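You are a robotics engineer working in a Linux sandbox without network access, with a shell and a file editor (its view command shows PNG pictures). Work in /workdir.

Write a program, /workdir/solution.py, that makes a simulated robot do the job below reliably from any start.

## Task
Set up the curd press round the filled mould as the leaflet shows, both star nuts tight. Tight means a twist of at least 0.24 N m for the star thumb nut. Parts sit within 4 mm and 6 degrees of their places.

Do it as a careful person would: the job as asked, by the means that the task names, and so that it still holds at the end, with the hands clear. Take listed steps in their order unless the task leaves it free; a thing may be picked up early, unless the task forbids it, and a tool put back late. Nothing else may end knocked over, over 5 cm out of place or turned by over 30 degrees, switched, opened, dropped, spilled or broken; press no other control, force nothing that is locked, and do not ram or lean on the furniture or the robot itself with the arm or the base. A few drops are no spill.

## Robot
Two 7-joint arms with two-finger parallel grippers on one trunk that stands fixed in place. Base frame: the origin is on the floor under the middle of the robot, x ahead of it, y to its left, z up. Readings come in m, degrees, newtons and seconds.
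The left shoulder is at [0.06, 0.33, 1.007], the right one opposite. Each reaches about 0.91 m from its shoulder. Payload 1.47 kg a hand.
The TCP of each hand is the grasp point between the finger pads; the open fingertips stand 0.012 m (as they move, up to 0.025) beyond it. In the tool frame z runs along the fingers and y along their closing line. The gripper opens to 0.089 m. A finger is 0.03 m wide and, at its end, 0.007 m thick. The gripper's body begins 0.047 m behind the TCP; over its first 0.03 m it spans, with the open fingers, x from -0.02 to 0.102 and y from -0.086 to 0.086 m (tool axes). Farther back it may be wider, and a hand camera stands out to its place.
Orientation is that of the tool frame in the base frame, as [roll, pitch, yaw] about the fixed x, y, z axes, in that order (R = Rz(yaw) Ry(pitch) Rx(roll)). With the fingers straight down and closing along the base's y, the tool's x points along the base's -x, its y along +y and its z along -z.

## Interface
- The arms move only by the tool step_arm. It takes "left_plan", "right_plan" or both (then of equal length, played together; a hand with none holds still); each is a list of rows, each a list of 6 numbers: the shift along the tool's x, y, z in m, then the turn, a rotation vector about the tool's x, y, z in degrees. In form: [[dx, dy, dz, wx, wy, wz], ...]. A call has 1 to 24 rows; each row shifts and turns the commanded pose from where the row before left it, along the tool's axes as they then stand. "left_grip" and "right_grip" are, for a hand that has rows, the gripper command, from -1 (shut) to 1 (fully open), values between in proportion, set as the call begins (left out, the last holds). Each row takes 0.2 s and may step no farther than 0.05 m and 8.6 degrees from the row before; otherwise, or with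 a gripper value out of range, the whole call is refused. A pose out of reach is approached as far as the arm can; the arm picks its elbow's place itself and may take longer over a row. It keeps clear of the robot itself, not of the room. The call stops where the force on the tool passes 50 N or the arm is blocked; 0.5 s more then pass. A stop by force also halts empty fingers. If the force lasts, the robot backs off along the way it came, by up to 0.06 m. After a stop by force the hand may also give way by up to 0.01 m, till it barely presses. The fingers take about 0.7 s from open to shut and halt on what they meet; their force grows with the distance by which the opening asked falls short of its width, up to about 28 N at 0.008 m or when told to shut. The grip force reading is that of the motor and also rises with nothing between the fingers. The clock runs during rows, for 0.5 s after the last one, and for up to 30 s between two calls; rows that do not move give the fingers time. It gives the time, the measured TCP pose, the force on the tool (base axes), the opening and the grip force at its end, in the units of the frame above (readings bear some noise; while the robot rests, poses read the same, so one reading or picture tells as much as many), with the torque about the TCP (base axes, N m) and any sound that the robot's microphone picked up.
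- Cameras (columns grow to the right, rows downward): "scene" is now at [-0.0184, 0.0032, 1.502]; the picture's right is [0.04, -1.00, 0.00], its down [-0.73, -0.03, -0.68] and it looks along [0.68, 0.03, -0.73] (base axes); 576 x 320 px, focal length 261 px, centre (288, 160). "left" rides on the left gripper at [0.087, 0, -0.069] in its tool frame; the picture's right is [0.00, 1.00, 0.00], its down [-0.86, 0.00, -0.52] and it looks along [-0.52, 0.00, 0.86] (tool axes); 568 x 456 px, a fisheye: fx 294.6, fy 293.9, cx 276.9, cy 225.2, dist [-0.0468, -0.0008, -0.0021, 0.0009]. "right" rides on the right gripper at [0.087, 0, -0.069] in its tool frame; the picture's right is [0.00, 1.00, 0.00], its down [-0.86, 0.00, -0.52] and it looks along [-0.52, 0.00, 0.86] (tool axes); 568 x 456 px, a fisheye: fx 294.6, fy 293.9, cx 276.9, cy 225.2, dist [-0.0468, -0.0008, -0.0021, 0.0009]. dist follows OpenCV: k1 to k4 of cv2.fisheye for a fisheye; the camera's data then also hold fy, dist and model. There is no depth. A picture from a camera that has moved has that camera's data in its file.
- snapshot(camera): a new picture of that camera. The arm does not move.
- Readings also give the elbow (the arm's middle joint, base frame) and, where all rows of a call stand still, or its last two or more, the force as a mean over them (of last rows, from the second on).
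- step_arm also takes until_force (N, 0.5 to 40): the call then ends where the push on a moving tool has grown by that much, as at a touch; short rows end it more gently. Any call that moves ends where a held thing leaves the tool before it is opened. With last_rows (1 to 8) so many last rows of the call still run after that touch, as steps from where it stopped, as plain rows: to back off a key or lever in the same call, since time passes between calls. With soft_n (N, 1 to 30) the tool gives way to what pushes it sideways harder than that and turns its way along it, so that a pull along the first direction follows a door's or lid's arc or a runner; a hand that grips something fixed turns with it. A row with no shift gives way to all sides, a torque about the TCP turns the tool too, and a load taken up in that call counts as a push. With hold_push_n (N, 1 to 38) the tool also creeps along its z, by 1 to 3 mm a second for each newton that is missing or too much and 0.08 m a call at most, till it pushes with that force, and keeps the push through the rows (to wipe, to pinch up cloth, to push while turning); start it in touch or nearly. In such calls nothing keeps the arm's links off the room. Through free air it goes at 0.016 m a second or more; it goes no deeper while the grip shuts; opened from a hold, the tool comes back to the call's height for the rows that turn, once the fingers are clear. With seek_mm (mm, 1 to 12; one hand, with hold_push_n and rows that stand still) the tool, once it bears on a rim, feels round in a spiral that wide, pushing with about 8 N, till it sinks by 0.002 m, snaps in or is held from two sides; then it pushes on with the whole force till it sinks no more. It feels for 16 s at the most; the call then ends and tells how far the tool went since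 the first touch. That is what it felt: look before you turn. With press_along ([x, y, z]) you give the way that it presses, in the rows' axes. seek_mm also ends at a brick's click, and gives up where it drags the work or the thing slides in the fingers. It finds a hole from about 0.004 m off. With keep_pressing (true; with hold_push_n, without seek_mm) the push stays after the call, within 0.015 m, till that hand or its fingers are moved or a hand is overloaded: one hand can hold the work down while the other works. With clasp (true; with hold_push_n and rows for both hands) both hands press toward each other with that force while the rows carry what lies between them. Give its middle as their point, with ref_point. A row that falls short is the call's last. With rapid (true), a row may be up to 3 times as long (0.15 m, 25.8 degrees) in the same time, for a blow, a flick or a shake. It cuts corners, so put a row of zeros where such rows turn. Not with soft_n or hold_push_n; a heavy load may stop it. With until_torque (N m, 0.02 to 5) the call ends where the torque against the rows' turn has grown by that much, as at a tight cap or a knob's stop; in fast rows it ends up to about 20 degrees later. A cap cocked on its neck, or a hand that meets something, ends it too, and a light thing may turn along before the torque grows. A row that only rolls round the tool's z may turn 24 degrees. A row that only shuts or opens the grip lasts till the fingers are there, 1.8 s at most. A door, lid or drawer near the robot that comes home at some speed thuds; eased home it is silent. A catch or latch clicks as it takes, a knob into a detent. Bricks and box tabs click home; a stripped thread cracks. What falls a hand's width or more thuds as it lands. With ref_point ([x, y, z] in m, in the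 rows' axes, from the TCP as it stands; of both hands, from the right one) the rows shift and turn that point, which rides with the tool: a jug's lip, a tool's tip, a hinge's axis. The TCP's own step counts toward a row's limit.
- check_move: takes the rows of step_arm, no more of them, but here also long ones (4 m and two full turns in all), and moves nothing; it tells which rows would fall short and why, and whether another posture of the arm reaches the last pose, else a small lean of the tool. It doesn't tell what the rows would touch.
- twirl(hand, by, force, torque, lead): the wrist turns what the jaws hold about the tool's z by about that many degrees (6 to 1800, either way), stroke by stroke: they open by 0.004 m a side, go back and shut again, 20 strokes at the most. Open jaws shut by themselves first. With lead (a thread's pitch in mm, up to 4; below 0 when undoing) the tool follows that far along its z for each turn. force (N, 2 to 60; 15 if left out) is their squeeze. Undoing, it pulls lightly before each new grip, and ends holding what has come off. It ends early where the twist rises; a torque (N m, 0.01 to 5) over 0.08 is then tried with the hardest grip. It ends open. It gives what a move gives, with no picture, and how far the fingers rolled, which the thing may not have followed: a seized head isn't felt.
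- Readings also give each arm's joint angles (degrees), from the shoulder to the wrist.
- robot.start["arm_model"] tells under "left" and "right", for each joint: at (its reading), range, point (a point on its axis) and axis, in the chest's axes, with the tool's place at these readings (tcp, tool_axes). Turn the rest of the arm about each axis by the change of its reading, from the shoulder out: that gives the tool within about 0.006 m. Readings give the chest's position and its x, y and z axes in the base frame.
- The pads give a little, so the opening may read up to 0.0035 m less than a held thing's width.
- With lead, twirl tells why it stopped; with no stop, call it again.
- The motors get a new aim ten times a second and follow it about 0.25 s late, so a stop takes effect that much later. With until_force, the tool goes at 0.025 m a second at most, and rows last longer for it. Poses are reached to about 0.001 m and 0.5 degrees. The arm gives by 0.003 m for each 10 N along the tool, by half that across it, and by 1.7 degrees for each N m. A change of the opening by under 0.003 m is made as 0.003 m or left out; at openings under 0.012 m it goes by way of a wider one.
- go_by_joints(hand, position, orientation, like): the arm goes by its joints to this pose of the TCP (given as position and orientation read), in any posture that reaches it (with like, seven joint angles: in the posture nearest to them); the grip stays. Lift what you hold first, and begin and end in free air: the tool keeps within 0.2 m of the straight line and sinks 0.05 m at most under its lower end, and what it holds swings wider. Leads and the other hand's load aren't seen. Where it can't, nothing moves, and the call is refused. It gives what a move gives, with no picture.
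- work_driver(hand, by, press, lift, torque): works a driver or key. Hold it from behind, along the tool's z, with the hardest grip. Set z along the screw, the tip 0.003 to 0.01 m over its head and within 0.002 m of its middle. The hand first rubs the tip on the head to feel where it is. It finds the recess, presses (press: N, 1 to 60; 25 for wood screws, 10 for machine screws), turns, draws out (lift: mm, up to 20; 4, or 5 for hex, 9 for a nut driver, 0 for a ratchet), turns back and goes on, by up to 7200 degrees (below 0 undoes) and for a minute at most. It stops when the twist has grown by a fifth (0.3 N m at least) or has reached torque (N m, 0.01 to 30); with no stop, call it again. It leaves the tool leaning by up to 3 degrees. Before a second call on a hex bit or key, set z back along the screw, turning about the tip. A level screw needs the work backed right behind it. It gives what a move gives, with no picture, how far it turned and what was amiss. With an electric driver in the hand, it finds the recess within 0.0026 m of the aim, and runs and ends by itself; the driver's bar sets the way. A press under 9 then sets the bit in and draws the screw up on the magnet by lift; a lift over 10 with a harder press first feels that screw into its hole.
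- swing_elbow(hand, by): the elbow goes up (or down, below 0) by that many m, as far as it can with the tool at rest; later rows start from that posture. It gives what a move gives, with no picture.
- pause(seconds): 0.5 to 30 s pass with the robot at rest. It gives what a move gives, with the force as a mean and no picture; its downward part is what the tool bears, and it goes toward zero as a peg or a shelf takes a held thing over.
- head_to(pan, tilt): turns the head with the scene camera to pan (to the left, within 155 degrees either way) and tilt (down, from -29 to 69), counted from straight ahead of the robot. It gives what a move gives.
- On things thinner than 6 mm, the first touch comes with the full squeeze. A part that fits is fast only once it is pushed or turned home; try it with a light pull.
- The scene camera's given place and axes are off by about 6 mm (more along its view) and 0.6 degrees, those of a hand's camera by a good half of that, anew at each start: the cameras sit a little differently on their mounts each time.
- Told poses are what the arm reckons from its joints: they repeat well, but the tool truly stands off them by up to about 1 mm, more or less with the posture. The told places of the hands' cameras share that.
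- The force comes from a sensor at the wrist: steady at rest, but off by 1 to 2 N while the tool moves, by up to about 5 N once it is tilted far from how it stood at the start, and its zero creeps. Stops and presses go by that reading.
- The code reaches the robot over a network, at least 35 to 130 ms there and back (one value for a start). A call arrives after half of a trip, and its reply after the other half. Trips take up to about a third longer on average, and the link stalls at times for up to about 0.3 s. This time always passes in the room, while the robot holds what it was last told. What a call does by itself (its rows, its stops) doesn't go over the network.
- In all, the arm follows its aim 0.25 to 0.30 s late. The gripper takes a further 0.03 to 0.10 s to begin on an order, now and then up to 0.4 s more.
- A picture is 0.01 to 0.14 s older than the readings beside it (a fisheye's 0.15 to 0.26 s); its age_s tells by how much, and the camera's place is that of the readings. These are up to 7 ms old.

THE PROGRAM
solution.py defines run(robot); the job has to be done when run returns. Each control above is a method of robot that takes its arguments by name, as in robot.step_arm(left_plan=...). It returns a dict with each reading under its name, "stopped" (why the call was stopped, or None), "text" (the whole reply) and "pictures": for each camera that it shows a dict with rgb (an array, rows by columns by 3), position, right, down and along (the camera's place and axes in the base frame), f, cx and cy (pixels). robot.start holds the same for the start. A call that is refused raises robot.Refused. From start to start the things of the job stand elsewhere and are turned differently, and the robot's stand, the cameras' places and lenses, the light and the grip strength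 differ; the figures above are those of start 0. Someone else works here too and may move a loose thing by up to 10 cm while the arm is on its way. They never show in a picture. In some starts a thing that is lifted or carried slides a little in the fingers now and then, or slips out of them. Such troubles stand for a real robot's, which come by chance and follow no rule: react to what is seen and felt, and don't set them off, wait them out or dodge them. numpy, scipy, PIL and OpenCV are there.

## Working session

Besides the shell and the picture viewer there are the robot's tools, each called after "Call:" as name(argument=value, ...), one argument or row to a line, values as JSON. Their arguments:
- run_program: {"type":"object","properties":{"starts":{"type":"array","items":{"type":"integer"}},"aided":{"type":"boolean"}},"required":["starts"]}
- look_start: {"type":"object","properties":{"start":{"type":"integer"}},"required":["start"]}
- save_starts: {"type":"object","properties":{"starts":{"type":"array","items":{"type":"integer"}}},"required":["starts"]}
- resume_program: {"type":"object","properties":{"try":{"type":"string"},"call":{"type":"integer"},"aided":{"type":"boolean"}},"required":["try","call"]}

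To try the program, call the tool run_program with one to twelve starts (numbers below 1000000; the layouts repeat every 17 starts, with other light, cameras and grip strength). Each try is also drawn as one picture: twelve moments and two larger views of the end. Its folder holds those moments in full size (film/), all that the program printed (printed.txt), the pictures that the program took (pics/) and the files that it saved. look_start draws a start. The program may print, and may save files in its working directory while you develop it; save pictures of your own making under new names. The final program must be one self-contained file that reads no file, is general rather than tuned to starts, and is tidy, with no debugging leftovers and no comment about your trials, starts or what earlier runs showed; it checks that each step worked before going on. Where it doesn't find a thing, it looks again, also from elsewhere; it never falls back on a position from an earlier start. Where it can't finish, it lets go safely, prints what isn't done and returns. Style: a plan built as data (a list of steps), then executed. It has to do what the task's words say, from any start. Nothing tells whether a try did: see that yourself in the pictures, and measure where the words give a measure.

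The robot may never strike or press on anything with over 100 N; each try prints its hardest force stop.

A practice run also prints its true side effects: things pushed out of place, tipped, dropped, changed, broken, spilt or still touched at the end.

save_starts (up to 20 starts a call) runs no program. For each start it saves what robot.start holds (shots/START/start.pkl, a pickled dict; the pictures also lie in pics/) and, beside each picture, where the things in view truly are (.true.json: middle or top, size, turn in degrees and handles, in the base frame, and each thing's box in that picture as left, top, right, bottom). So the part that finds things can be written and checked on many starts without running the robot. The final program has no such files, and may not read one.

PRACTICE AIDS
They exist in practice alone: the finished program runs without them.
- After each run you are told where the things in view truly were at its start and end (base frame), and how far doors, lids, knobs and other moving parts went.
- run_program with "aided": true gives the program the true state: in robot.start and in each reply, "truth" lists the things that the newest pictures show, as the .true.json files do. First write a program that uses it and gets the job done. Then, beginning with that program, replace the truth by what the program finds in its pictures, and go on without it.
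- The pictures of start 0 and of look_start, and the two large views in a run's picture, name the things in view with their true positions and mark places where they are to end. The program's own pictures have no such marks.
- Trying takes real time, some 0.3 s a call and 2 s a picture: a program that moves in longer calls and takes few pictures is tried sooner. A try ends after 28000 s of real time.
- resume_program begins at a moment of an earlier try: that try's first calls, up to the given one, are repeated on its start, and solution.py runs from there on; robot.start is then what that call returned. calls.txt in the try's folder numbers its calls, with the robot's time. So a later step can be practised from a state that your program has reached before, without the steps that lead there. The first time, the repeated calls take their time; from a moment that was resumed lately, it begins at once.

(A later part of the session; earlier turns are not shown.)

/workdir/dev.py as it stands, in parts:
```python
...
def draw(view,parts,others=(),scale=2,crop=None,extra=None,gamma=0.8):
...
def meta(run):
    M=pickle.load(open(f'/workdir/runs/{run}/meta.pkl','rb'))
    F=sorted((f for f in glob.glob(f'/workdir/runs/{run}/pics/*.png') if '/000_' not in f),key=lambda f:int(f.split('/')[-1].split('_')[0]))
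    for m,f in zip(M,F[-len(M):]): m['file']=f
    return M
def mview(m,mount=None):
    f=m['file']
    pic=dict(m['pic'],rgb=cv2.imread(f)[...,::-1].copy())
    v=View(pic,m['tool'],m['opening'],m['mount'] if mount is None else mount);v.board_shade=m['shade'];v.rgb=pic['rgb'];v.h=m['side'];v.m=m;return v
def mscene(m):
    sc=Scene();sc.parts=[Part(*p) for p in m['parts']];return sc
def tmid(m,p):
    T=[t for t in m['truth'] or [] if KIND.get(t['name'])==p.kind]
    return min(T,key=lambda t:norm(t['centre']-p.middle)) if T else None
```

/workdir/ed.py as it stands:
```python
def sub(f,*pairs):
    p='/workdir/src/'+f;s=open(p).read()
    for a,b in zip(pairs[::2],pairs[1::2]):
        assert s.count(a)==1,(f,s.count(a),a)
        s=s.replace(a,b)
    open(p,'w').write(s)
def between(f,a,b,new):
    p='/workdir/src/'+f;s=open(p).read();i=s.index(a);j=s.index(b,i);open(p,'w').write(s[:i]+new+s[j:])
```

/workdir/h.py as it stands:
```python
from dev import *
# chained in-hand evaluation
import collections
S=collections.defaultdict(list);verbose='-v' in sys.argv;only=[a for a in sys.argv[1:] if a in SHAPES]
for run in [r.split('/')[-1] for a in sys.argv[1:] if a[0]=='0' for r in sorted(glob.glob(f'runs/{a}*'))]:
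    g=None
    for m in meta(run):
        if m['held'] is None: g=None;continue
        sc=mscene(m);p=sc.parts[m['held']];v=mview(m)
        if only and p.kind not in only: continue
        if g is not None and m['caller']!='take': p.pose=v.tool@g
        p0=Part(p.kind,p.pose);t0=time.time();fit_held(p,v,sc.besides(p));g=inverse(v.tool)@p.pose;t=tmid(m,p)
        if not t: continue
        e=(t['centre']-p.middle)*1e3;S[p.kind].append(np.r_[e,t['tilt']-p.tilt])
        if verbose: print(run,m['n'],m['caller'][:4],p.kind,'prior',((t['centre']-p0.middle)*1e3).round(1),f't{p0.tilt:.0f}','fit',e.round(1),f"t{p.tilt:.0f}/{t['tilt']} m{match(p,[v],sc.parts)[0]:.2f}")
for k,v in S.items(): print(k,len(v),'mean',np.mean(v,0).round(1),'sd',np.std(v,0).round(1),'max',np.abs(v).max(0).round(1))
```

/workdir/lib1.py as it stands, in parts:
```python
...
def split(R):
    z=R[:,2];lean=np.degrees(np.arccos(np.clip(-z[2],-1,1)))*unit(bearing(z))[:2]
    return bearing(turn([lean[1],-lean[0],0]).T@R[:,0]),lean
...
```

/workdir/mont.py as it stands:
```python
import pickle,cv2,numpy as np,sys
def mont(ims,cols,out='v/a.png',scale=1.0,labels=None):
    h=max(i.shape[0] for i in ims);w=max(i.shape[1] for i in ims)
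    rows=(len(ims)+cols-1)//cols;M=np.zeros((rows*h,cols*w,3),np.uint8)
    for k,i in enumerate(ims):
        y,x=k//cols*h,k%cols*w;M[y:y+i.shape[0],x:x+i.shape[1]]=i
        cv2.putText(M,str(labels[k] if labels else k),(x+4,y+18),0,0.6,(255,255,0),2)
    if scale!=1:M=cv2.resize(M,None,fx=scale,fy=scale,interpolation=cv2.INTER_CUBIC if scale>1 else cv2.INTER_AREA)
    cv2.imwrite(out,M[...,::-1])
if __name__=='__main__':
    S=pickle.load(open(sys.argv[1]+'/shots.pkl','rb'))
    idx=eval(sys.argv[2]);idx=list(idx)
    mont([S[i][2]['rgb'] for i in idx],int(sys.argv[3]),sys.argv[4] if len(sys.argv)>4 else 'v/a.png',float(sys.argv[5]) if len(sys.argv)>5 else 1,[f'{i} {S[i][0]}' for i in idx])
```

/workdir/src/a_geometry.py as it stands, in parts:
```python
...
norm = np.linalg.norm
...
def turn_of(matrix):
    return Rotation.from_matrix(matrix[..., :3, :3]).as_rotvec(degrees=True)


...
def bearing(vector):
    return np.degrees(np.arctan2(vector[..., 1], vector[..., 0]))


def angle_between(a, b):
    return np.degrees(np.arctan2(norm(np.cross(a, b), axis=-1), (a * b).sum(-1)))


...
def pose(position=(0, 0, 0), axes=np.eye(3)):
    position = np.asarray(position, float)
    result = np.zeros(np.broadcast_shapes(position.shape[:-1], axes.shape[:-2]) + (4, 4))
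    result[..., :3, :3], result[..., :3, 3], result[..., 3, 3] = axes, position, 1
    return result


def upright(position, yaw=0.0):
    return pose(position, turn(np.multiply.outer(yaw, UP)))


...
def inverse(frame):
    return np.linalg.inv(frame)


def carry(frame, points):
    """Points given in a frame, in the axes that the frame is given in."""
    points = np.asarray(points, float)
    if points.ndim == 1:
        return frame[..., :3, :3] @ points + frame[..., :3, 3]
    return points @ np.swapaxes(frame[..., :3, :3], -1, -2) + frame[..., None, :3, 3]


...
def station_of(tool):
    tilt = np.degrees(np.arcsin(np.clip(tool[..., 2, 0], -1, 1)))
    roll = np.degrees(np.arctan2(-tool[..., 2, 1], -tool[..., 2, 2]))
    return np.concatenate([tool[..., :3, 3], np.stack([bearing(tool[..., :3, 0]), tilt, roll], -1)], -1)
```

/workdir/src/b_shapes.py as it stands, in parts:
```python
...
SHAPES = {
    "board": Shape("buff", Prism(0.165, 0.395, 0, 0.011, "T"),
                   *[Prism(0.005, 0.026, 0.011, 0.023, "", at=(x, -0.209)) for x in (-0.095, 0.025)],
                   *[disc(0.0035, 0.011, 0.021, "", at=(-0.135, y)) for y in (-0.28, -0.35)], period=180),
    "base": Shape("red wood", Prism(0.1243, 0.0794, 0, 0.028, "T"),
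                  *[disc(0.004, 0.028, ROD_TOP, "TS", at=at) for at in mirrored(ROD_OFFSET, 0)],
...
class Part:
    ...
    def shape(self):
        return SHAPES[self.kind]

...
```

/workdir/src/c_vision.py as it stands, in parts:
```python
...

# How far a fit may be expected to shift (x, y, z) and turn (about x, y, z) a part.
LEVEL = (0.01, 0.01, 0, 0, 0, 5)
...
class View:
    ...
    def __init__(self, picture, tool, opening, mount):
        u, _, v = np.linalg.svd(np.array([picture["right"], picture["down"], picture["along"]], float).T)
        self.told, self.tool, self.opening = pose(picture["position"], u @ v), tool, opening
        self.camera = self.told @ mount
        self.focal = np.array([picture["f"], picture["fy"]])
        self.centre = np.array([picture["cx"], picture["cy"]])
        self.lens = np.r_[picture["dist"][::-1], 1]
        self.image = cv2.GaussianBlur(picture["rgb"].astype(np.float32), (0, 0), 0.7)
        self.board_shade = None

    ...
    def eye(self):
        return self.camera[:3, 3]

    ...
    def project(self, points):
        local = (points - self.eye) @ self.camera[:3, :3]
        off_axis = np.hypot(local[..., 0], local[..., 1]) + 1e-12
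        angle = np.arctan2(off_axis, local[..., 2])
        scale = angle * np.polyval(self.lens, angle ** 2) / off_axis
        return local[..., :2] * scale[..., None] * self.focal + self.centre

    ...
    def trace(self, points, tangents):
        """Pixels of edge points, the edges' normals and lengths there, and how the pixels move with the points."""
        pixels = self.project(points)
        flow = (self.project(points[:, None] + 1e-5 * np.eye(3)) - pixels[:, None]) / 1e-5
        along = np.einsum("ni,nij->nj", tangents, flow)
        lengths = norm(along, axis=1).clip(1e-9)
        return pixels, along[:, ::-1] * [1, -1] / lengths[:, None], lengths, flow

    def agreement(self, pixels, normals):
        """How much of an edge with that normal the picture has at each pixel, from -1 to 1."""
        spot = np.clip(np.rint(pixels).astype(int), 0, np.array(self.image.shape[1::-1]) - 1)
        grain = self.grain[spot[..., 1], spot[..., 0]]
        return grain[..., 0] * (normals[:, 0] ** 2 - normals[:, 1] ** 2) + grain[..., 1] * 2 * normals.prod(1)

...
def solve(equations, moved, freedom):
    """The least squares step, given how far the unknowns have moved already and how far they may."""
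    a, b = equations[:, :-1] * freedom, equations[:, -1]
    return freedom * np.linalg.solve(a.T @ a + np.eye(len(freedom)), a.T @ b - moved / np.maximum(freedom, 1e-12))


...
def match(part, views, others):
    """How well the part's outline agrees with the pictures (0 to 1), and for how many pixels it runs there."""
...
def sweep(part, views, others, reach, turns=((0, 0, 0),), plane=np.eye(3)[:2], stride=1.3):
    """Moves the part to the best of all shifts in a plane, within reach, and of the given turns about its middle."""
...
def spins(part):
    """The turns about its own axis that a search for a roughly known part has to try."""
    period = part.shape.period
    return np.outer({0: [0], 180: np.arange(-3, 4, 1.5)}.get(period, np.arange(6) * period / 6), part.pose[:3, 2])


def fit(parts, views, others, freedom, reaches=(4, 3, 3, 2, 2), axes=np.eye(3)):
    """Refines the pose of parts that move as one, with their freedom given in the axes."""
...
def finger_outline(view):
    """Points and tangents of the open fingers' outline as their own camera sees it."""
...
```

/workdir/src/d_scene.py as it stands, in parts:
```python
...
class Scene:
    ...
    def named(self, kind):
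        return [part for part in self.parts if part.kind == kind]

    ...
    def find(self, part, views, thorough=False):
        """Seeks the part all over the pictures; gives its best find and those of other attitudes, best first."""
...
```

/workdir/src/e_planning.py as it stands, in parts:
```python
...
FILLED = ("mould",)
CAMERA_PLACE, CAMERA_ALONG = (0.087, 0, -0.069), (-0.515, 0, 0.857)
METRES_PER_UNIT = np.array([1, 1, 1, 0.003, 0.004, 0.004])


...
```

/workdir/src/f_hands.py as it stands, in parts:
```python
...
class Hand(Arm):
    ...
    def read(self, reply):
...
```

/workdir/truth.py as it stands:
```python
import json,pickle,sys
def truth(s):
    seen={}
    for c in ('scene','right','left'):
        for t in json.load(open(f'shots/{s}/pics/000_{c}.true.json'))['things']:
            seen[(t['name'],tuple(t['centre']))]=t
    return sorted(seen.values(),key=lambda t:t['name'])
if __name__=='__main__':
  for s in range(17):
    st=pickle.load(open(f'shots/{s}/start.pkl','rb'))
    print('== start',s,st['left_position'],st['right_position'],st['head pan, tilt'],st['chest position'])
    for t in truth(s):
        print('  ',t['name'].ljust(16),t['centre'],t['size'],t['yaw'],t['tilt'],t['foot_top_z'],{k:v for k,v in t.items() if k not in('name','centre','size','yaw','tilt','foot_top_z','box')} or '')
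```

View /workdir/v/a.png

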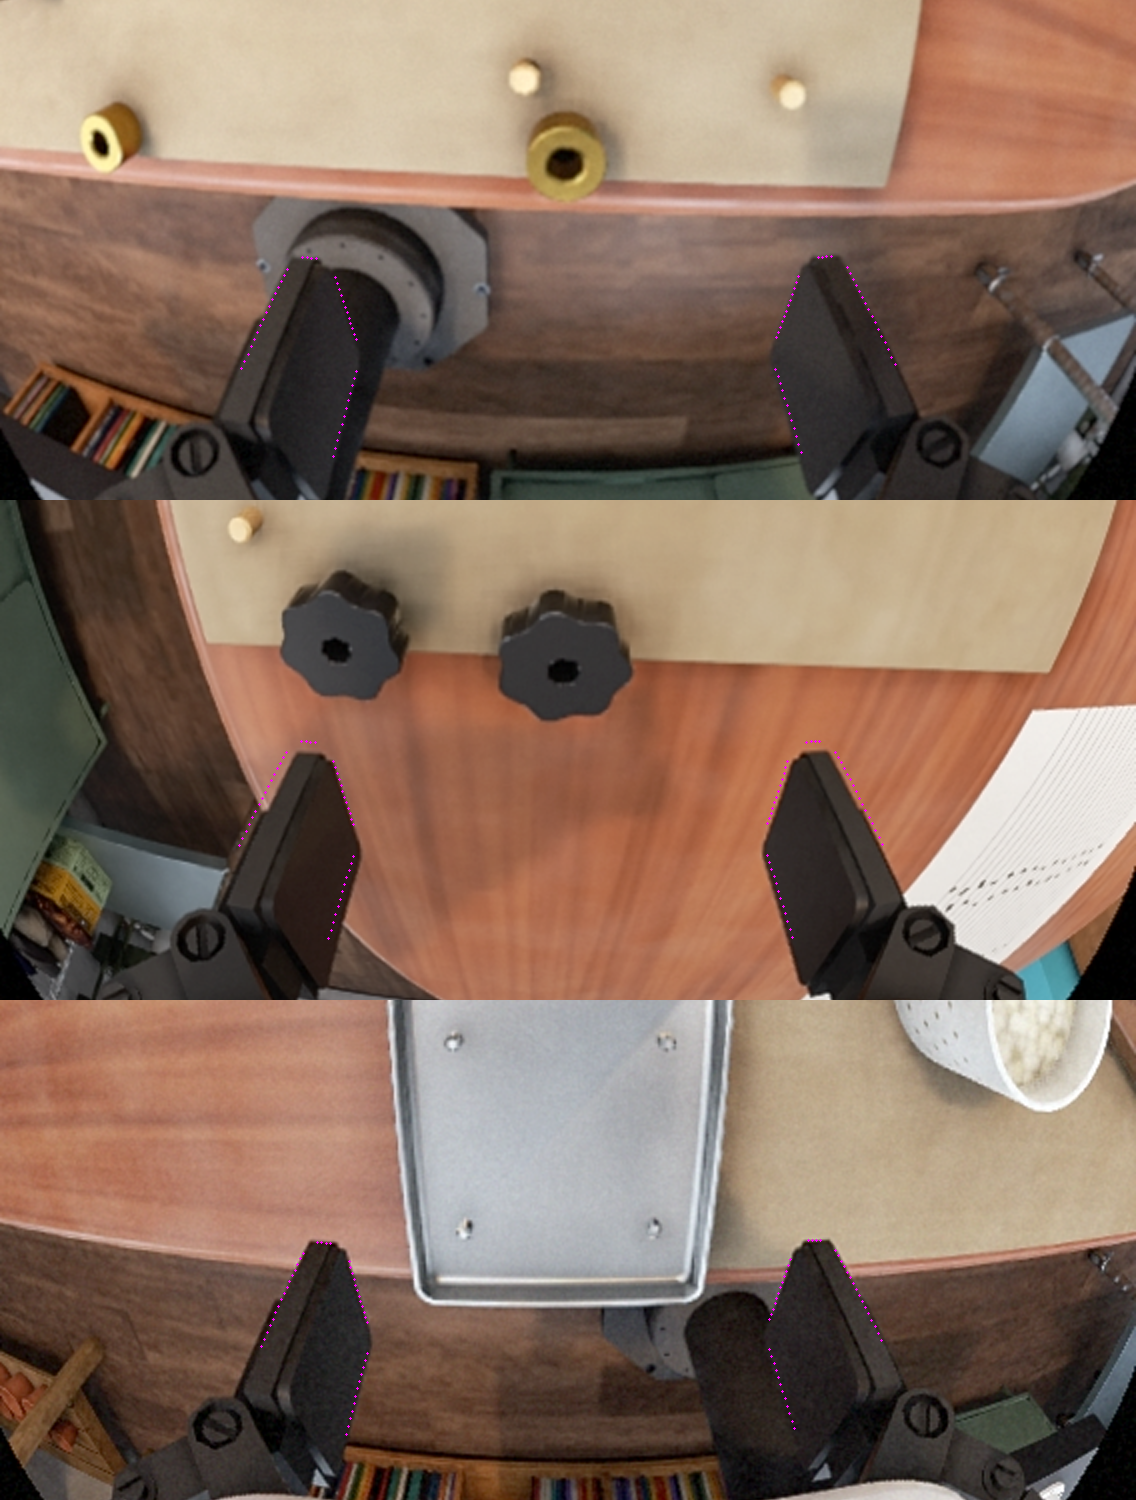

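```bash
cd /workdir && cat > q.py <<'E'
from dev import *
for run in ('021_start4','021_start3'):
  for side in ('right','left'):
    M=[m for m in meta(run) if m['side']==side and m['opening']>.088][:16]
    for m in M:
        v=mview(m);R=inverse(v.tool)@v.told
        P,T=finger_outline(v);px,nr,L,fl=v.trace(P,T)
        g=np.array(list(itertools.product(np.arange(-8,8.1,.5),repeat=2)))
        s=v.agreement(px+g[:,None],nr).mean(1)
        print(run,side,m['n'],station_of(v.tool).round(2),(R[:3,3]*1e3).round(1),turn_of(R).round(1),g[s.argmax()],s.max().round(2),(m['mount'][:3,3]*1e3).round(1))
E
OMP_NUM_THREADS=1 python3 q.py | cut -c1-200 | head -90
```

```text
021_start4 right 24 [ 0.58 -0.49  1.05  0.2  19.9  -0.2 ] [ 88.    0.9 -68.8] [-24.5 -24.3  87.6] [ 6. -8.] 0.41 [0. 0. 0.]
021_start4 right 27 [ 0.6  -0.32  1.03  0.   19.9   0.1 ] [ 87.9   1.1 -68.9] [-24.5 -24.4  87.5] [ 6. -8.] 0.28 [0. 0. 0.]
021_start4 right 30 [ 0.58 -0.15  1.06  0.   19.9   0.1 ] [ 87.7   1.  -69.1] [-24.5 -24.3  87.5] [ 5.  -4.5] 0.43 [0. 0. 0.]
021_start4 right 33 [ 0.66 -0.16  1.02 -0.1  14.9   0.2 ] [ 88.    0.7 -69.1] [-24.5 -24.4  87.6] [ 4. -5.] 0.38 [0. 0. 0.]
021_start4 right 188 [ 0.71 -0.31  0.86  1.8   9.9  -0.2 ] [ 87.8   1.1 -69.3] [-24.4 -24.4  87.6] [0.  1.5] 0.82 [-2.4  4.1  1.3]
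021_start4 right 192 [  0.68  -0.25   0.83 -57.9   54.8   -0.  ] [ 87.6  -0.6 -68.1] [-24.4 -24.3  87.6] [-4.5  0. ] 0.91 [-2.4  4.1  1.3]
021_start4 right 197 [  0.72  -0.31   0.86 -58.    -5.4   -0.3 ] [ 88.1  -0.5 -69.5] [-24.3 -24.3  87.6] [-4.  1.] 0.76 [-2.4  4.1  1.3]
021_start4 right 223 [ 0.66  0.04  0.94 31.5  25.1  -0.1 ] [ 87.5   1.5 -69.2] [-24.5 -24.4  87.6] [1.5 2.5] 0.84 [-2.4  4.1  1.3]
021_start4 right 228 [ 0.69 -0.01  0.91 91.5  55.1  -0.5 ] [ 85.9   1.2 -70.1] [-24.4 -24.5  87.6] [0. 7.] 0.83 [-2.4  4.1  1.3]
021_start4 right 237 [  0.71  -0.37   0.85 -24.4   24.9    0.1 ] [ 88.1   0.6 -68.8] [-24.3 -24.3  87.6] [-1.5  0. ] 0.83 [-2.4  4.1  1.3]
021_start4 right 241 [  0.71  -0.33   0.82 -64.4   54.9    0.4 ] [ 87.7  -0.7 -68. ] [-24.4 -24.4  87.6] [-4.  -0.5] 0.9 [-2.4  4.1  1.3]
021_start4 right 245 [ 0.72 -0.38  0.86 -4.2  10.2  -0.  ] [ 88.1   1.  -69.3] [-24.4 -24.4  87.6] [ 0.  -0.5] 0.93 [-2.4  4.1  1.3]
021_start4 right 271 [ 0.66  0.04  0.94 31.3  25.4   0.1 ] [ 87.5   1.3 -69. ] [-24.5 -24.4  87.6] [1. 2.] 0.88 [-2.4  4.1  1.3]
021_start4 right 275 [ 0.69 -0.01  0.92 91.8  55.3  -0.7 ] [ 86.1   1.  -70.2] [-24.4 -24.4  87.6] [-0.5  6. ] 0.83 [-2.4  4.1  1.3]
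021_start4 right 283 [ 0.64 -0.23  0.92  9.7  24.9  -0.1 ] [ 87.7   1.3 -68.8] [-24.4 -24.4  87.5] [0.5 0. ] 0.81 [-2.4  4.1  1.3]
021_start4 right 287 [ 0.71 -0.22  0.92  9.7  -4.7   0.2 ] [ 88.1   0.9 -69.6] [-24.5 -24.4  87.6] [0.  0.5] 0.58 [-2.4  4.1  1.3]
021_start4 left 10 [ 0.58  0.43  1.05 -0.1  20.1  -0.3 ] [ 86.5  -0.3 -69.2] [-24.4 -24.3  87.6] [-8.  8.] 0.28 [0. 0. 0.]
021_start4 left 13 [ 0.6   0.26  1.03 -0.1  20.1  -0.3 ] [ 86.8  -0.5 -69.3] [-24.5 -24.3  87.6] [-8.   7.5] 0.29 [0. 0. 0.]
021_start4 left 16 [ 0.58  0.09  1.06 -0.1  20.1  -0.3 ] [ 87.1  -0.6 -69.3] [-24.5 -24.4  87.6] [-8.  5.] 0.26 [0. 0. 0.]
021_start4 left 19 [ 0.66  0.1   1.02 -0.3  15.3  -0.1 ] [ 86.9  -0.  -69.3] [-24.4 -24.4  87.6] [-8.   7.5] 0.28 [0. 0. 0.]
021_start4 left 38 [  0.58   0.24   0.89 -10.1   10.2   -0.2 ] [ 86.9  -0.3 -69.2] [-24.5 -24.4  87.6] [-0.5  0. ] 0.76 [5.7 1.4 1.7]
021_start4 left 42 [ 0.53  0.17  0.86 50.2  54.9  -0.6 ] [ 86.6  -0.3 -69.1] [-24.4 -24.4  87.5] [-0.5  0. ] 0.71 [5.7 1.4 1.7]
021_start4 left 46 [ 0.56  0.22  0.89 29.6  25.2  -0.2 ] [ 87.   -0.1 -69.1] [-24.5 -24.3  87.6] [ 0.5 -1.5] 0.84 [5.7 1.4 1.7]
021_start4 left 75 [  0.69   0.05   0.91 -23.8    9.7    0.1 ] [ 86.9  -0.3 -69.3] [-24.4 -24.4  87.5] [0. 0.] 0.88 [5.7 1.4 1.7]
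021_start4 left 80 [  0.68   0.13   0.88 -83.7   54.9   -0.  ] [ 86.3  -0.3 -69.7] [-24.4 -24.3  87.6] [0.  1.5] 0.9 [5.7 1.4 1.7]
021_start4 left 90 [  0.7    0.33   0.86 -20.9   25.1   -0.2 ] [ 86.7  -0.5 -69.1] [-24.5 -24.3  87.6] [-0.5  0.5] 0.95 [5.7 1.4 1.7]
021_start4 left 94 [  0.7    0.38   0.83 -60.9   54.9   -0.2 ] [ 86.3  -0.6 -69.6] [-24.3 -24.3  87.5] [-1.  1.] 0.95 [5.7 1.4 1.7]
021_start4 left 98 [ 0.73  0.32  0.86 -1.1   9.8  -0.1 ] [ 86.8  -0.4 -69.2] [-24.4 -24.4  87.6] [-0.5  0.5] 0.94 [5.7 1.4 1.7]
021_start4 left 129 [  0.68   0.06   0.89 -24.3   10.3   -0.1 ] [ 86.6  -0.7 -69.4] [-24.4 -24.3  87.6] [-1.   0.5] 0.86 [5.7 1.4 1.7]
021_start4 left 134 [  0.68   0.12   0.86 -84.4   55.2    0.7 ] [ 86.2  -0.1 -69.8] [-24.3 -24.3  87.6] [0.5 2. ] 0.8 [5.7 1.4 1.7]
021_start4 left 144 [  0.72   0.21   0.88 -11.1   25.     0.3 ] [ 86.6  -0.3 -69.1] [-24.5 -24.4  87.6] [0.5 0.5] 0.86 [5.7 1.4 1.7]
021_start4 left 149 [  0.73   0.27   0.85 -70.7   54.7    0.  ] [ 86.2  -0.5 -69.6] [-24.3 -24.3  87.6] [-1.  1.] 0.95 [5.7 1.4 1.7]
021_start3 right 24 [ 0.58 -0.49  1.05 -0.1  20.    0.2 ] [ 87.5  -1.6 -69.1] [-24.4 -24.4  87.6] [ 8.  -2.5] 0.47 [0. 0. 0.]
021_start3 right 27 [ 0.6  -0.32  1.03 -0.1  20.    0.2 ] [ 87.4  -1.8 -69. ] [-24.4 -24.5  87.6] [ 7.5 -2. ] 0.41 [0. 0. 0.]
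021_start3 right 30 [ 0.58 -0.15  1.06 -0.1  20.    0.3 ] [ 87.6  -2.  -69.2] [-24.5 -24.5  87.6] [ 7.5 -3. ] 0.4 [0. 0. 0.]
021_start3 right 33 [ 0.66 -0.16  1.02  0.   15.2  -0.  ] [ 87.1  -2.3 -69.3] [-24.4 -24.4  87.6] [ 6.5 -2. ] 0.38 [0. 0. 0.]
021_start3 right 220 [ 0.71 -0.05  0.89 23.4   9.9  -0.2 ] [ 88.3  -1.3 -69.2] [-24.3 -24.4  87.5] [ 1.5 -1.5] 0.78 [-1.2  1.9  5.4]
021_start3 right 225 [  0.66  -0.     0.86 -36.6   54.8   -0.1 ] [ 86.8  -2.  -69.4] [-24.4 -24.4  87.6] [-1.   2.5] 0.85 [-1.2  1.9  5.4]
021_start3 right 229 [  0.69  -0.04   0.89 -16.5   24.9    0.  ] [ 87.2  -1.9 -69.6] [-24.4 -24.5  87.5] [-0.5  1.5] 0.91 [-1.2  1.9  5.4]
021_start3 right 234 [ 0.71 -0.05  0.89 23.2   9.8   0.  ] [ 88.6  -1.3 -69.1] [-24.4 -24.4  87.6] [ 1.  -2.5] 0.79 [-1.2  1.9  5.4]
021_start3 right 239 [  0.66  -0.     0.86 -36.6   55.     0.2 ] [ 86.4  -2.  -69.4] [-24.5 -24.4  87.6] [-1.  3.] 0.87 [-1.2  1.9  5.4]
021_start3 right 290 [  0.69  -0.29   0.86 -17.5   25.1   -0.3 ] [ 86.7  -2.1 -69.5] [-24.3 -24.4  87.6] [-1.   2.5] 0.91 [-1.2  1.9  5.4]
021_start3 right 294 [ 0.73 -0.3   0.86  2.5  -5.1  -0.3 ] [ 87.7  -1.8 -69.5] [-24.4 -24.5  87.6] [-0.5 -0.5] 0.84 [-1.2  1.9  5.4]
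021_start3 right 298 [ 0.72 -0.29  0.86 82.3  -5.1   0.  ] [ 88.7   0.5 -69.4] [-24.4 -24.4  87.5] [ 5. -3.] 0.8 [-1.2  1.9  5.4]
021_start3 right 323 [ 0.69 -0.06  0.94 23.5  24.9   0.3 ] [ 88.1  -1.2 -68.6] [-24.4 -24.5  87.6] [ 1. -2.] 0.81 [-1.2  1.9  5.4]
021_start3 right 327 [  0.67  -0.03   0.93 -16.7   39.9    0.4 ] [ 87.   -2.1 -69.2] [-24.4 -24.4  87.6] [-1.5  0.5] 0.94 [-1.2  1.9  5.4]
021_start3 right 336 [  0.59  -0.43   0.85 -11.1   10.     0.1 ] [ 87.3  -2.  -69. ] [-24.4 -24.5  87.6] [-1.5 -0.5] 0.63 [-1.2  1.9  5.4]
021_start3 right 341 [ 0.57 -0.48  0.81 48.9  54.7  -0.2 ] [ 87.7  -0.6 -67.7] [-24.3 -24.4  87.6] [ 2.5 -2. ] 0.83 [-1.2  1.9  5.4]
021_start3 left 10 [ 0.58  0.43  1.05  0.   19.7  -0.1 ] [ 86.1  -0.4 -69.5] [-24.4 -24.4  87.6] [ 7.5 -6. ] 0.59 [0. 0. 0.]
021_start3 left 13 [ 0.6   0.26  1.03  0.   19.7  -0.1 ] [ 86.1  -0.3 -69.6] [-24.4 -24.4  87.6] [ 7.5 -6. ] 0.64 [0. 0. 0.]
021_start3 left 16 [ 0.58  0.09  1.06  0.   19.7  -0.1 ] [ 86.1  -0.5 -70. ] [-24.4 -24.4  87.6] [ 6.  -4.5] 0.69 [0. 0. 0.]
021_start3 left 19 [ 0.66  0.1   1.02  0.   14.9  -0.3 ] [ 85.9  -0.4 -69.6] [-24.3 -24.5  87.6] [ 6.  -5.5] 0.67 [0. 0. 0.]
021_start3 left 38 [ 0.6   0.34  0.89  1.6   9.8  -0.2 ] [ 86.1  -0.2 -69.4] [-24.4 -24.4  87.6] [ 0.5 -0.5] 0.71 [-3.7  2.3 -1.6]
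021_start3 left 42 [ 0.56  0.27  0.86 61.3  54.5   0.2 ] [ 86.2  -0.5 -69.2] [-24.3 -24.4  87.6] [ 0. -1.] 0.81 [-3.7  2.3 -1.6]
021_start3 left 46 [ 0.58  0.32  0.89 41.5  24.7  -0.2 ] [ 86.3  -0.5 -69.2] [-24.4 -24.5  87.6] [ 0. -1.] 0.87 [-3.7  2.3 -1.6]
021_start3 left 80 [  0.7   -0.03   0.91 -29.3   24.9   -0.3 ] [ 86.1   0.3 -69. ] [-24.4 -24.5  87.5] [1.5 0. ] 0.86 [-3.7  2.3 -1.6]
021_start3 left 84 [ 0.62 -0.06  0.92 10.5  54.6   0.  ] [ 86.2  -0.4 -70.1] [-24.4 -24.4  87.6] [0. 1.] 0.86 [-3.7  2.3 -1.6]
021_start3 left 90 [ 0.74  0.38  0.84  4.4  24.7  -0.1 ] [ 86.2  -0.1 -69.5] [-24.3 -24.4  87.6] [0.5 0.5] 0.94 [-3.7  2.3 -1.6]
021_start3 left 95 [  0.74   0.44   0.82 -55.1   55.2   -0.5 ] [ 86.2   0.4 -69.5] [-24.5 -24.4  87.6] [2. 1.] 0.9 [-3.7  2.3 -1.6]
021_start3 left 99 [ 0.77  0.38  0.85  4.3  10.1  -0.2 ] [ 86.3   0.  -69.3] [-24.4 -24.4  87.6] [1.  0.5] 0.92 [-3.7  2.3 -1.6]
021_start3 left 119 [  0.72   0.31   0.86 -22.5   24.9   -0.  ] [ 86.   -0.  -69.7] [-24.4 -24.5  87.6] [0.5 1. ] 0.93 [-3.7  2.3 -1.6]
021_start3 left 123 [  0.72   0.36   0.83 -62.2   55.2   -0.1 ] [ 86.5   0.3 -69.6] [-24.4 -24.5  87.5] [1.5 0. ] 0.92 [-3.7  2.3 -1.6]
021_start3 left 127 [ 0.74  0.3   0.86 -2.4  10.2  -0.2 ] [ 85.9  -0.1 -69.3] [-24.3 -24.5  87.6] [0.  0.5] 0.91 [-3.7  2.3 -1.6]
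021_start3 left 131 [ 0.73  0.33  0.86  0.   25.1  -0.  ] [ 86.2  -0.2 -69.5] [-24.4 -24.4  87.6] [0.5 0.5] 0.93 [-3.7  2.3 -1.6]
```

```bash
cd /workdir && python3 - <<'E'
from ed import *
sub('c_vision.py','''self.told, self.tool, self.opening = pose(picture["position"], u @ v), tool, opening''','''self.told, self.tool, self.opening = pose(carry(tool, CAMERA_PLACE), u @ v), tool, opening''',
'''# How far a fit may be''','''CAMERA_PLACE, CAMERA_ALONG = (0.087, 0, -0.069), (-0.515, 0, 0.857)

# How far a fit may be''')
sub('e_planning.py','''CAMERA_PLACE, CAMERA_ALONG = (0.087, 0, -0.069), (-0.515, 0, 0.857)
''','')
s=open('dev.py').read()
s=s.replace('''    for m,f in zip(M,F[-len(M):]): m['file']=f
''','''    for m,f in zip(M,F[-len(M):]): m['file']=f
    if int(run[:3])<=21:
        for side in ('left','right'):
            S=[m for m in M if m['side']==side and m['caller']=='overview'][:4]
            if not S: continue
            d=np.mean([np.array([m['pic'][k] for k in('right','down','along')])@(m['pic']['position']-carry(m['tool'],CAMERA_PLACE)) for m in S],0)
            for m in M:
                if m['side']==side: m['mount']=pose(d)@m['mount']
''')
open('dev.py','w').write(s)
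E
cat > q.py <<'E'
from dev import *
import collections
# per-hand linear model: offset = world const + camera const
for run in ('021_start2','021_start3','021_start4','021_start12','021_start16','021_start11','021_start9','021_start7'):
    D=collections.defaultdict(list)
    for m in meta(run):
        if m['caller']!='close_views': continue
        v=mview(m);sc=mscene(m)
        cs=[p for p in sc.loose if p.kind in('collar','nut','follower','block','mould','stand')]
        if not cs: continue
        p=min(cs,key=lambda p:norm(v.project(p.middle)-v.centre));t=tmid(m,p)
        if not t or t['tilt']>1 or norm(v.project(p.middle)-v.centre)>30 or t['centre'][2]-p.shape.height/2>.765: continue
        p.pose=upright([*t['centre'][:2],.761],bearing(p.pose[:3,0]));p0=p.middle
        ax=v.camera[:3,:3]
        sweep(p,[v],sc.parts,0.005,spins(p),ax.T[:2],stride=1);fit([p],[v],sc.parts,(.01,.01,0,0,0,0),axes=ax)
        if match(p,[v],sc.parts)[0]<.5: continue
        d=(p.middle-p0)@ax*1e3
        for i in (0,1): D[v.h].append(np.r_[ax[:,i],np.eye(2)[i],d[i]])
        mount=m['mount'];D['m'+v.h]=mount
    for h in ('left','right'):
        A=np.array(D[h])
        if len(A)<10: continue
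        x=np.linalg.solve(A[:,:5].T@A[:,:5]+.3*np.eye(5),A[:,:5].T@A[:,5]);M=D['m'+h]
        print(run,h,len(A)//2,'world',x[:3].round(1),'cam',x[3:].round(1),'raw sd',np.sqrt((A[:,5]**2).mean()).round(2),'res',(A[:,:5]@x-A[:,5]).std().round(2),'mount',(M[:3,3]*1e3).round(1),turn_of(M).round(2))
E
OMP_NUM_THREADS=1 python3 q.py | cut -c1-200 | head -90 & OMP_NUM_THREADS=1 python3 h.py 021; wait
```

```text
021_start2 left 30 world [-0.3 -0.1 -0.7] cam [-0.4  0.2] raw sd 0.48 res 0.24 mount [ 1.2 -0.6 -2.6] [0.28 0.1  0.17]
021_start2 right 9 world [-0.5 -0.1  0.2] cam [-0.3  0.3] raw sd 0.59 res 0.23 mount [-0.1  3.3 -0.3] [-0.34 -0.57  0.24]
021_start3 left 9 world [-0.1  0.  -0.3] cam [-0.3  0.5] raw sd 0.54 res 0.22 mount [-4.1  3.4 -1.6] [-0.    0.34  0.  ]
021_start3 right 71 world [ 0.7  0.3 -1.1] cam [-0.5  0.8] raw sd 0.89 res 0.58 mount [-3.1  1.6  5. ] [ 0.2   0.16 -0.16]
021_start4 left 6 world [-0.3  0.1 -0.1] cam [-0.1 -0.3] raw sd 0.23 res 0.18 mount [5.3 1.7 1.5] [ 0.45 -0.04  0.39]
021_start4 right 18 world [-0.3 -0.2 -0.8] cam [-0.5  0.3] raw sd 0.53 res 0.27 mount [-1.5  3.3  0.9] [ 0.97 -0.23  0.04]
021_start12 right 11 world [ 0.3  2.3 -1.4] cam [0.2 0.4] raw sd 1.68 res 0.32 mount [3.8 0.  0.3] [-0.11 -0.19 -0.39]
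021_start16 left 9 world [-0.2  0.7  0.2] cam [0.4 0.1] raw sd 0.48 res 0.22 mount [0.  0.3 8.1] [-0.18  0.44  0.29]
021_start16 right 39 world [ 0.2  0.3 -1. ] cam [-0.2  0.7] raw sd 0.56 res 0.23 mount [-1.7  3.1  0.4] [-0.07  0.25 -0.36]
021_start11 left 9 world [-0.7 -1.5  0.5] cam [0.4 0.1] raw sd 1.51 res 0.25 mount [-0.2  1.3  2.1] [-0.01  0.35 -0.13]
021_start9 left 6 world [ 0.8  0.2 -0.4] cam [0.1 0.7] raw sd 0.59 res 0.22 mount [-0.2  5.2  2.7] [-0.06  0.51  0.21]
021_start9 right 6 world [ 0.4  0.  -0.3] cam [-0.1  0.9] raw sd 0.61 res 0.29 mount [-0.7 -0.1  0.6] [-0.01 -0.11 -0.07]
tray 25 mean [-0.   0.2 -0.1  1.2] sd [0.8 1.5 5.6 3.5] max [ 2.   3.6 15.6 11.1]
stand 22 mean [ 0.5 -0.2 -0.  -0.1] sd [0.6 1.  0.9 0.6] max [1.9 2.  2.4 1.1]
mould 16 mean [ 0.5 -0.2  0.3 -0.2] sd [0.4 0.7 0.8 0.3] max [1.4 1.6 1.8 0.6]
follower 16 mean [ 0.2 -0.5  0.9  0.1] sd [0.6 0.8 0.9 1. ] max [1.3 2.9 2.6 1.8]
block 18 mean [ 0.2 -0.3  1.  49.6] sd [ 0.8  1.   1.3 80.2] max [  1.3   2.5   2.9 178.8]
bar 15 mean [-0.  -0.7  0.3 -0.4] sd [1.1 0.6 0.8 0.5] max [2.6 1.9 1.6 1.5]
collar 16 mean [-0.2 -0.5 -1.7 -0.8] sd [ 1.4  1.5  2.2 12.6] max [ 3.   3.5  4.9 31.2]
nut 6 mean [1.4 0.2 2.8 0.3] sd [0.9 0.8 0.7 0.5] max [2.7 1.3 3.7 0.9]
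```

```bash
cd /workdir && cat > x.py <<'E'
from dev import *
# offline evaluation of examine: x.py <run prefixes> [kinds] [-v]
only=[a for a in sys.argv[1:] if a in SHAPES]
for run in [r.split('/')[-1] for a in sys.argv[1:] if a[0]=='0' for r in sorted(glob.glob(f'runs/{a}*'))]:
    M=meta(run);groups=[];seen=set()
    for i,m in enumerate(M):
        if m['caller']=='close_views':
            if i and M[i-1]['caller']=='close_views' and len(groups[-1])<3 and all(a[1] is None or np.allclose(a[1],b[1]) for a,b in zip(m['parts'],M[i-1]['parts'])): groups[-1].append(m)
            else: groups.append([m])
    for G in groups:
        if len(G)<3: continue
        sc=mscene(G[0]);V=[mview(m) for m in G]
        p=min(sc.loose,key=lambda p:sum(norm(v.project(p.middle)-v.centre) for v in V));t=tmid(G[-1],p)
        if only and p.kind not in only or not t or norm(t['centre']-p.middle)>.03: continue
        key=(tuple(t['centre']),t['tilt'])
        if key in seen and '-a' not in sys.argv: continue
        seen.add(key);t0=time.time()
        F=sc.find(p,V,thorough=True)
        s=f"{run} {G[0]['n']} {p.kind} true t{t['tilt']} "
        shown=[]
        for f in F:
            q=Part(p.kind,f.pose)
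            if all(angle_between(f.pose[:3,2],g)>20 for g in shown) and len(shown)<2:
                shown.append(f.pose[:3,2]);s+=f"| {((t['centre']-q.middle)*1e3).round(1)} t{q.tilt:.0f}@{bearing(f.pose[:3,2]):.0f} L{f.likeness:.2f} e{f.evidence:.0f} "
        print(s,f'{time.time()-t0:.0f}s',flush=True)
E
(OMP_NUM_THREADS=1 python3 x.py 021_start1 021_start2 collar nut block > o1.txt & OMP_NUM_THREADS=1 python3 x.py 021_start3 021_start4 021_start9 021_start7 collar nut block > o2.txt; wait); cat o1.txt o2.txt
```

```text
021_start11 350 block true t90 | [-0.1 -0.8 -0. ] t92@93 L0.78 e704 | [-0.1 -1.3  0.2] t90@-88 L0.82 e589  3s
021_start12 260 block true t0 | [-0.3 -2.3  0. ] t0@0 L0.73 e609 | [-0.2 -1.8  1.6] t180@-37 L0.55 e399  3s
021_start12 356 collar true t0 | [-0.2 -2.1  0. ] t0@0 L0.64 e343 | [ 0.8 -3.7 -3. ] t25@-47 L0.51 e229  2s
021_start12 387 collar true t0 | [-0.3 -2.   0. ] t0@0 L0.71 e370 | [ 0.5 -3.8 -2.9] t24@-53 L0.54 e245  2s
021_start12 442 collar true t90 | [-1.6 -2.  -0.4] t86@90 L0.57 e246 | [-1.1 -0.6 -0.7] t83@-90 L0.45 e168  2s
021_start16 263 block true t0 | [-0.1 -0.9  0. ] t0@0 L0.69 e584 | [-0.  -0.9  0.4] t180@-32 L0.48 e364  3s
021_start16 420 collar true t0 | [ 60.4 236.    0. ] t0@0 L0.61 e53 | [ 54.8 223.9  -4.1] t27@-121 L0.48 e49  3s
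021_start16 435 collar true t0 | [ -61.6 -222.1   -3.5] t30@90 L0.63 e40 | [ -62.2 -213.9   -4.3] t45@52 L0.33 e17  1s
021_start2 321 block true t0 | [ 0.6 -0.1  0. ] t0@0 L0.77 e653 | [ 0.6  0.  -0.2] t179@-78 L0.54 e462  3s
021_start2 439 collar true t0 | [ 0.5 -0.2  0. ] t0@0 L0.62 e344 | [ 2.2  0.8 -3.8] t27@19 L0.54 e262  3s
021_start2 490 collar true t0 | [-0.3 -0.2  0.1] t9@-157 L0.73 e223  3s
021_start3 336 block true t22 | [-0.2 -0.7  0.6] t21@-91 L0.74 e680 | [-0.2 -0.7  0.6] t159@89 L0.54 e512  3s
021_start3 371 block true t0 | [-0.  -0.7  0.7] t0@0 L0.87 e681 | [ 5.   6.1 -7.5] t31@53 L0.58 e517  4s
021_start3 442 collar true t0 | [  -0.3 -146.     0. ] t0@0 L0.63 e131 | [   0.1 -141.3   -1.7] t89@-77 L0.37 e67  2s
021_start3 457 collar true t0 | [  0.5 144.1   0. ] t0@0 L0.61 e139 | [  1.2 140.8  -4.1] t79@-77 L0.43 e76  3s
021_start3 736 collar true t90 | [-0.7  0.4  0.1] t88@15 L0.56 e229 | [-2.  -0.2 -3.2] t51@103 L0.38 e139  2s
021_start4 237 block true t0 | [ 0.1 -0.5  0. ] t0@0 L0.78 e668 | [ 0.1 -0.5  1.2] t179@13 L0.55 e401  3s
021_start4 348 collar true t0 | [-0.  -0.1  0. ] t0@0 L0.56 e315 | [ 2.2  0.3 -3. ] t28@16 L0.40 e177  2s
021_start4 409 collar true t0 | [-0.1  0.6  0. ] t0@0 L0.56 e308 | [ 2.2  0.1 -3.2] t25@18 L0.44 e198  2s
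021_start4 464 nut true t0 | [0.9 0.1 0. ] t0@0 L0.72 e523 | [ 0.5  0.1 -5.3] t172@162 L0.44 e231  7s
021_start4 518 nut true t0 | [ 1.  -0.2  0. ] t0@0 L0.58 e416 | [ 0.9 -0.3 -4.3] t174@162 L0.41 e245  10s
021_start4 574 nut true t0 | [ 0.6 -1.1  1.8] t1@19 L0.51 e251 | [-7.1 -2.5 17.3] t27@-164 L0.18 e25  13s
021_start9 278 block true t90 | [-0.3  0.3 -0.7] t89@-94 L0.64 e488 | [-1.   3.6 -4.7] t103@86 L0.55 e478  2s
021_start9 352 block true t180 | [-0.1 -1.2 -0.6] t179@-50 L0.59 e598 | [ 0.3 -1.7  0. ] t0@0 L0.49 e424  4s
```

```bash
cd /workdir && cat > q.py <<'E'
from dev import *
ims=[]
for run,lo,hi in (('021_start9',277,290),('021_start11',349,362),('021_start9',351,364),('021_start3',335,346)):
    M=[m for m in meta(run) if lo<=m['n']<=hi and m['caller']=='close_views'][:3]
    V=[mview(m) for m in M];sc=mscene(M[0]);p=sc.named('block')[0];F=sc.find(p,V,True);p.pose=F[0].pose
    for v in V:
        print(run,station_of(v.tool).round(2))
        ims.append(np.hstack([draw(v,[],scale=2,crop=(v.project(p.middle),70)),draw(v,[p],scale=2,crop=(None,70))]))
cv2.imwrite('v/a.png',np.vstack([np.hstack(ims[i:i+3]) for i in range(0,12,3)])[...,::-1])
E
OMP_NUM_THREADS=1 python3 q.py; ./lg 021_start11 "== 6" 30;  ./lg 021_start9 "== 6" 30
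```

```text
021_start9 [  0.66  -0.55   0.85 -20.1    9.8    0.3 ]
021_start9 [  0.66  -0.49   0.81 -80.2   54.7    0.1 ]
021_start9 [ 0.64 -0.56  0.84 20.   24.9   0.2 ]
021_start11 [  0.73  -0.5    0.84 -13.8   25.2   -0.3 ]
021_start11 [ 0.72 -0.55  0.82 46.5  54.7  -0.7 ]
021_start11 [  0.75  -0.5    0.85 -13.8   10.2   -0.2 ]
021_start9 [ 0.55  0.08  0.86 40.1  10.1   0.1 ]
021_start9 [  0.5    0.11   0.82 -19.7   55.     0.2 ]
021_start9 [  0.56   0.08   0.86 -59.6   -5.4   -0.  ]
021_start3 [  0.59  -0.43   0.85 -11.1   10.     0.1 ]
021_start3 [ 0.57 -0.48  0.81 48.9  54.7  -0.2 ]
021_start3 [ 0.58 -0.45  0.84 28.9  25.1  -0.  ]
 344 569.2 == 6 put the block over the follower's knob
 360 591.1 examined 3 block [0.7611 -0.5073 0.77] t92@93 [[-0.1 -0.7 1.] t90] like 0.79
 360 591.1 take right [0.758 -0.488 0.783 87.045 -31.327 -11.723] -> [0.626 -0.052 0.891 -5.065 60. -0.] fall 0
 370 606.9 TROUBLE the block is no longer where it was
 384 630.3 examined 3 block [0.761 -0.5071 0.7696] t91@93 [[-0. -0.9 1.4] t90] like 0.79
 384 630.3 take right [0.76 -0.486 0.78 93.195 -41.239 -0.] -> [0.629 -0.052 0.893 -5.065 50. -0.] fall 0
 393 647.9 TROUBLE the block is no longer where it was
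 395 654.4 UNFOLD right [28.0, -31.0, -43.3, 115.8, -20.9, 88.0, -10.6]
 413 680.9 examined 3 block [0.7609 -0.507 0.7696] t91@93 [[0.1 -1. 1.4] t90] like 0.79
 413 680.9 take right [0.76 -0.486 0.78 92.78 -41.014 -0.] -> [0.629 -0.052 0.893 -5.065 50. -0.] fall 0
 422 697.9 TROUBLE the block is no longer where it was
 437 720.1 examined 3 block [0.7609 -0.5071 0.7696] t91@92 [[0.1 -0.9 1.4] t90] like 0.79
 437 720.1 take right [0.758 -0.488 0.783 86.53 -30.873 -11.669] -> [0.626 -0.052 0.891 -5.065 60. -0.] fall 0
 447 736.0 TROUBLE the block is no longer where it was
 461 757.5 examined 3 block [0.7609 -0.5071 0.7696] t91@92 [[0.1 -0.9 1.4] t90] like 0.79
 461 757.5 take right [0.758 -0.488 0.783 86.35 -30.854 -11.667] -> [0.626 -0.052 0.891 -5.065 60. -0.] fall 0
 469 771.8 TROUBLE the block is no longer where it was
 483 795.3 examined 3 block [0.7609 -0.5069 0.7691] t91@93 [[0.1 -1.1 1.9] t90] like 0.79
 483 795.3 take right [0.76 -0.488 0.782 93.002 -31.091 -0.] -> [0.626 -0.052 0.891 -5.065 60. -0.] fall 0
 492 810.6 TROUBLE the block is no longer where it was
 507 832.5 examined 3 block [0.761 -0.507 0.7697] t91@92 [[0. -1. 1.3] t90] like 0.78
 507 832.5 take right [0.76 -0.486 0.78 92.395 -41.195 -0.] -> [0.629 -0.052 0.893 -5.065 50. -0.] fall 0
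 515 849.4 TROUBLE the block is no longer where it was
 515 849.4 TROUBLE the block is no longer where it was
 517 855.3 END cpu 133
 269 423.5 == 6 put the block over the follower's knob
 270 428.4 UNFOLD right [-146.1, 35.7, 133.8, 116.5, -25.0, 89.4, -6.4]
 288 459.2 examined 3 block [0.67 -0.5539 0.7715] t91@82 [[-0. -0.1 -0.5] t90] like 0.65
 288 459.2 take right [0.673 -0.533 0.782 82.409 -40.867 -0.] -> [0.663 -0.091 0.895 56.31 50. -0.] fall 0
 302 482.0 held block [0.6691 -0.5539 0.817] t91@83 [[0.9 -0.1 -1.] t90] w 0.0413 d [-1.3 -1.2 -0.9] [-0. -0.2 -0.] m 0.65
 307 490.3 held block [0.6678 -0.0822 0.9099] t0@34 [[0.2 1.2 -0.9] t179] w 0.0413 d [-1. 0.8 -0.6] [-0. -0.3 -0.] m 0.91
 312 496.0 stop r [0.6647 -0.0907 0.9207] F [-0.5, -0.6, 0.6] T [0.02, -0.04, -0.03] w 0.0413 force
 313 497.1 stop r [0.6647 -0.0908 0.9207] F [-0.8, -0.3, 0.5] T [0.02, -0.08, -0.07] w 0.0413 force
 314 514.3 stop r [0.6597 -0.0885 0.9206] F [-0.9, -1.8, 4.6] T [-0.02, -0.05, -0.03] w 0.0413 
 317 516.3 held block [0.6628 -0.0797 0.907] t0@-178 [[0.2 1.7 0.] t179] w 0.0413 d [-0.2 0.1 -0.1] [0. -0.1 0.] m 0.87
 323 521.1 held block [0.6679 -0.0834 0.9094] t0@165 [[0.1 1.4 -0.4] t179] w 0.0413 d [-0. 0.2 0.2] [0. 0. 0.] m 0.92
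 328 526.9 stop r [0.6644 -0.0918 0.9205] F [-0.3, 0.0, 0.5] T [0.0, -0.04, -0.04] w 0.0413 force
 329 528.0 stop r [0.6639 -0.0918 0.9205] F [-0.9, -0.4, 0.6] T [0.04, -0.08, -0.07] w 0.0413 force
 330 545.1 stop r [0.6626 -0.097 0.9205] F [-0.3, -1.1, 4.1] T [-0.01, -0.12, -0.11] w 0.0413 
 333 547.2 held block [0.665 -0.0883 0.9072] t0@166 [[1. 1.3 -0.2] t179] w 0.0413 d [0. -0.4 0.3] [0. -0.1 0.] m 0.93
 337 550.4 held block [0.6686 -0.0838 0.9097] t0@170 [[0.4 1.8 0.3] t179] w 0.0413 d [-0.4 0.4 -0.4] [0. 0.1 0.] m 0.92
 338 552.9 stop r [0.6646 -0.0911 0.9207] F [-1.2, -0.3, 0.3] T [0.06, -0.1, -0.07] w 0.0413 force
 339 554.1 stop r [0.6645 -0.0912 0.9207] F [-1.0, -0.4, 0.4] T [0.06, -0.09, -0.05] w 0.0413 force
 340 571.3 stop r [0.66 -0.0886 0.9207] F [-1.1, -1.6, 2.6] T [0.06, -0.1, -0.06] w 0.0413 
 341 572.3 TROUBLE the block would not go home
 345 582.9 stop r [0.5559 0.0839 0.8038] F [-0.8, -0.3, -0.7] T [0.09, -0.09, -0.09] w 0.0413 force
 345 582.9 release block [0.5584 0.0916 0.7821] t0@-8 [[110.6 -173.6 127.9] t179] rel [148.8 -142.9 0.7]
 361 604.8 examined 3 block [0.5582 0.0954 0.7824] t180@-32 [[-0.2 -1.4 -0.4] t180] like 0.52
 361 604.8 MAKE WAY
 361 604.8 TROUBLE the block can't be taken as it lies
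 385 666.0 TROUBLE the block can't be seen closely
 393 680.1 TROUBLE the block can't be seen closely
 401 693.5 TROUBLE the block can't be seen closely
 409 706.6 TROUBLE the block can't be seen closely
 417 720.4 TROUBLE the block can't be seen closely
```

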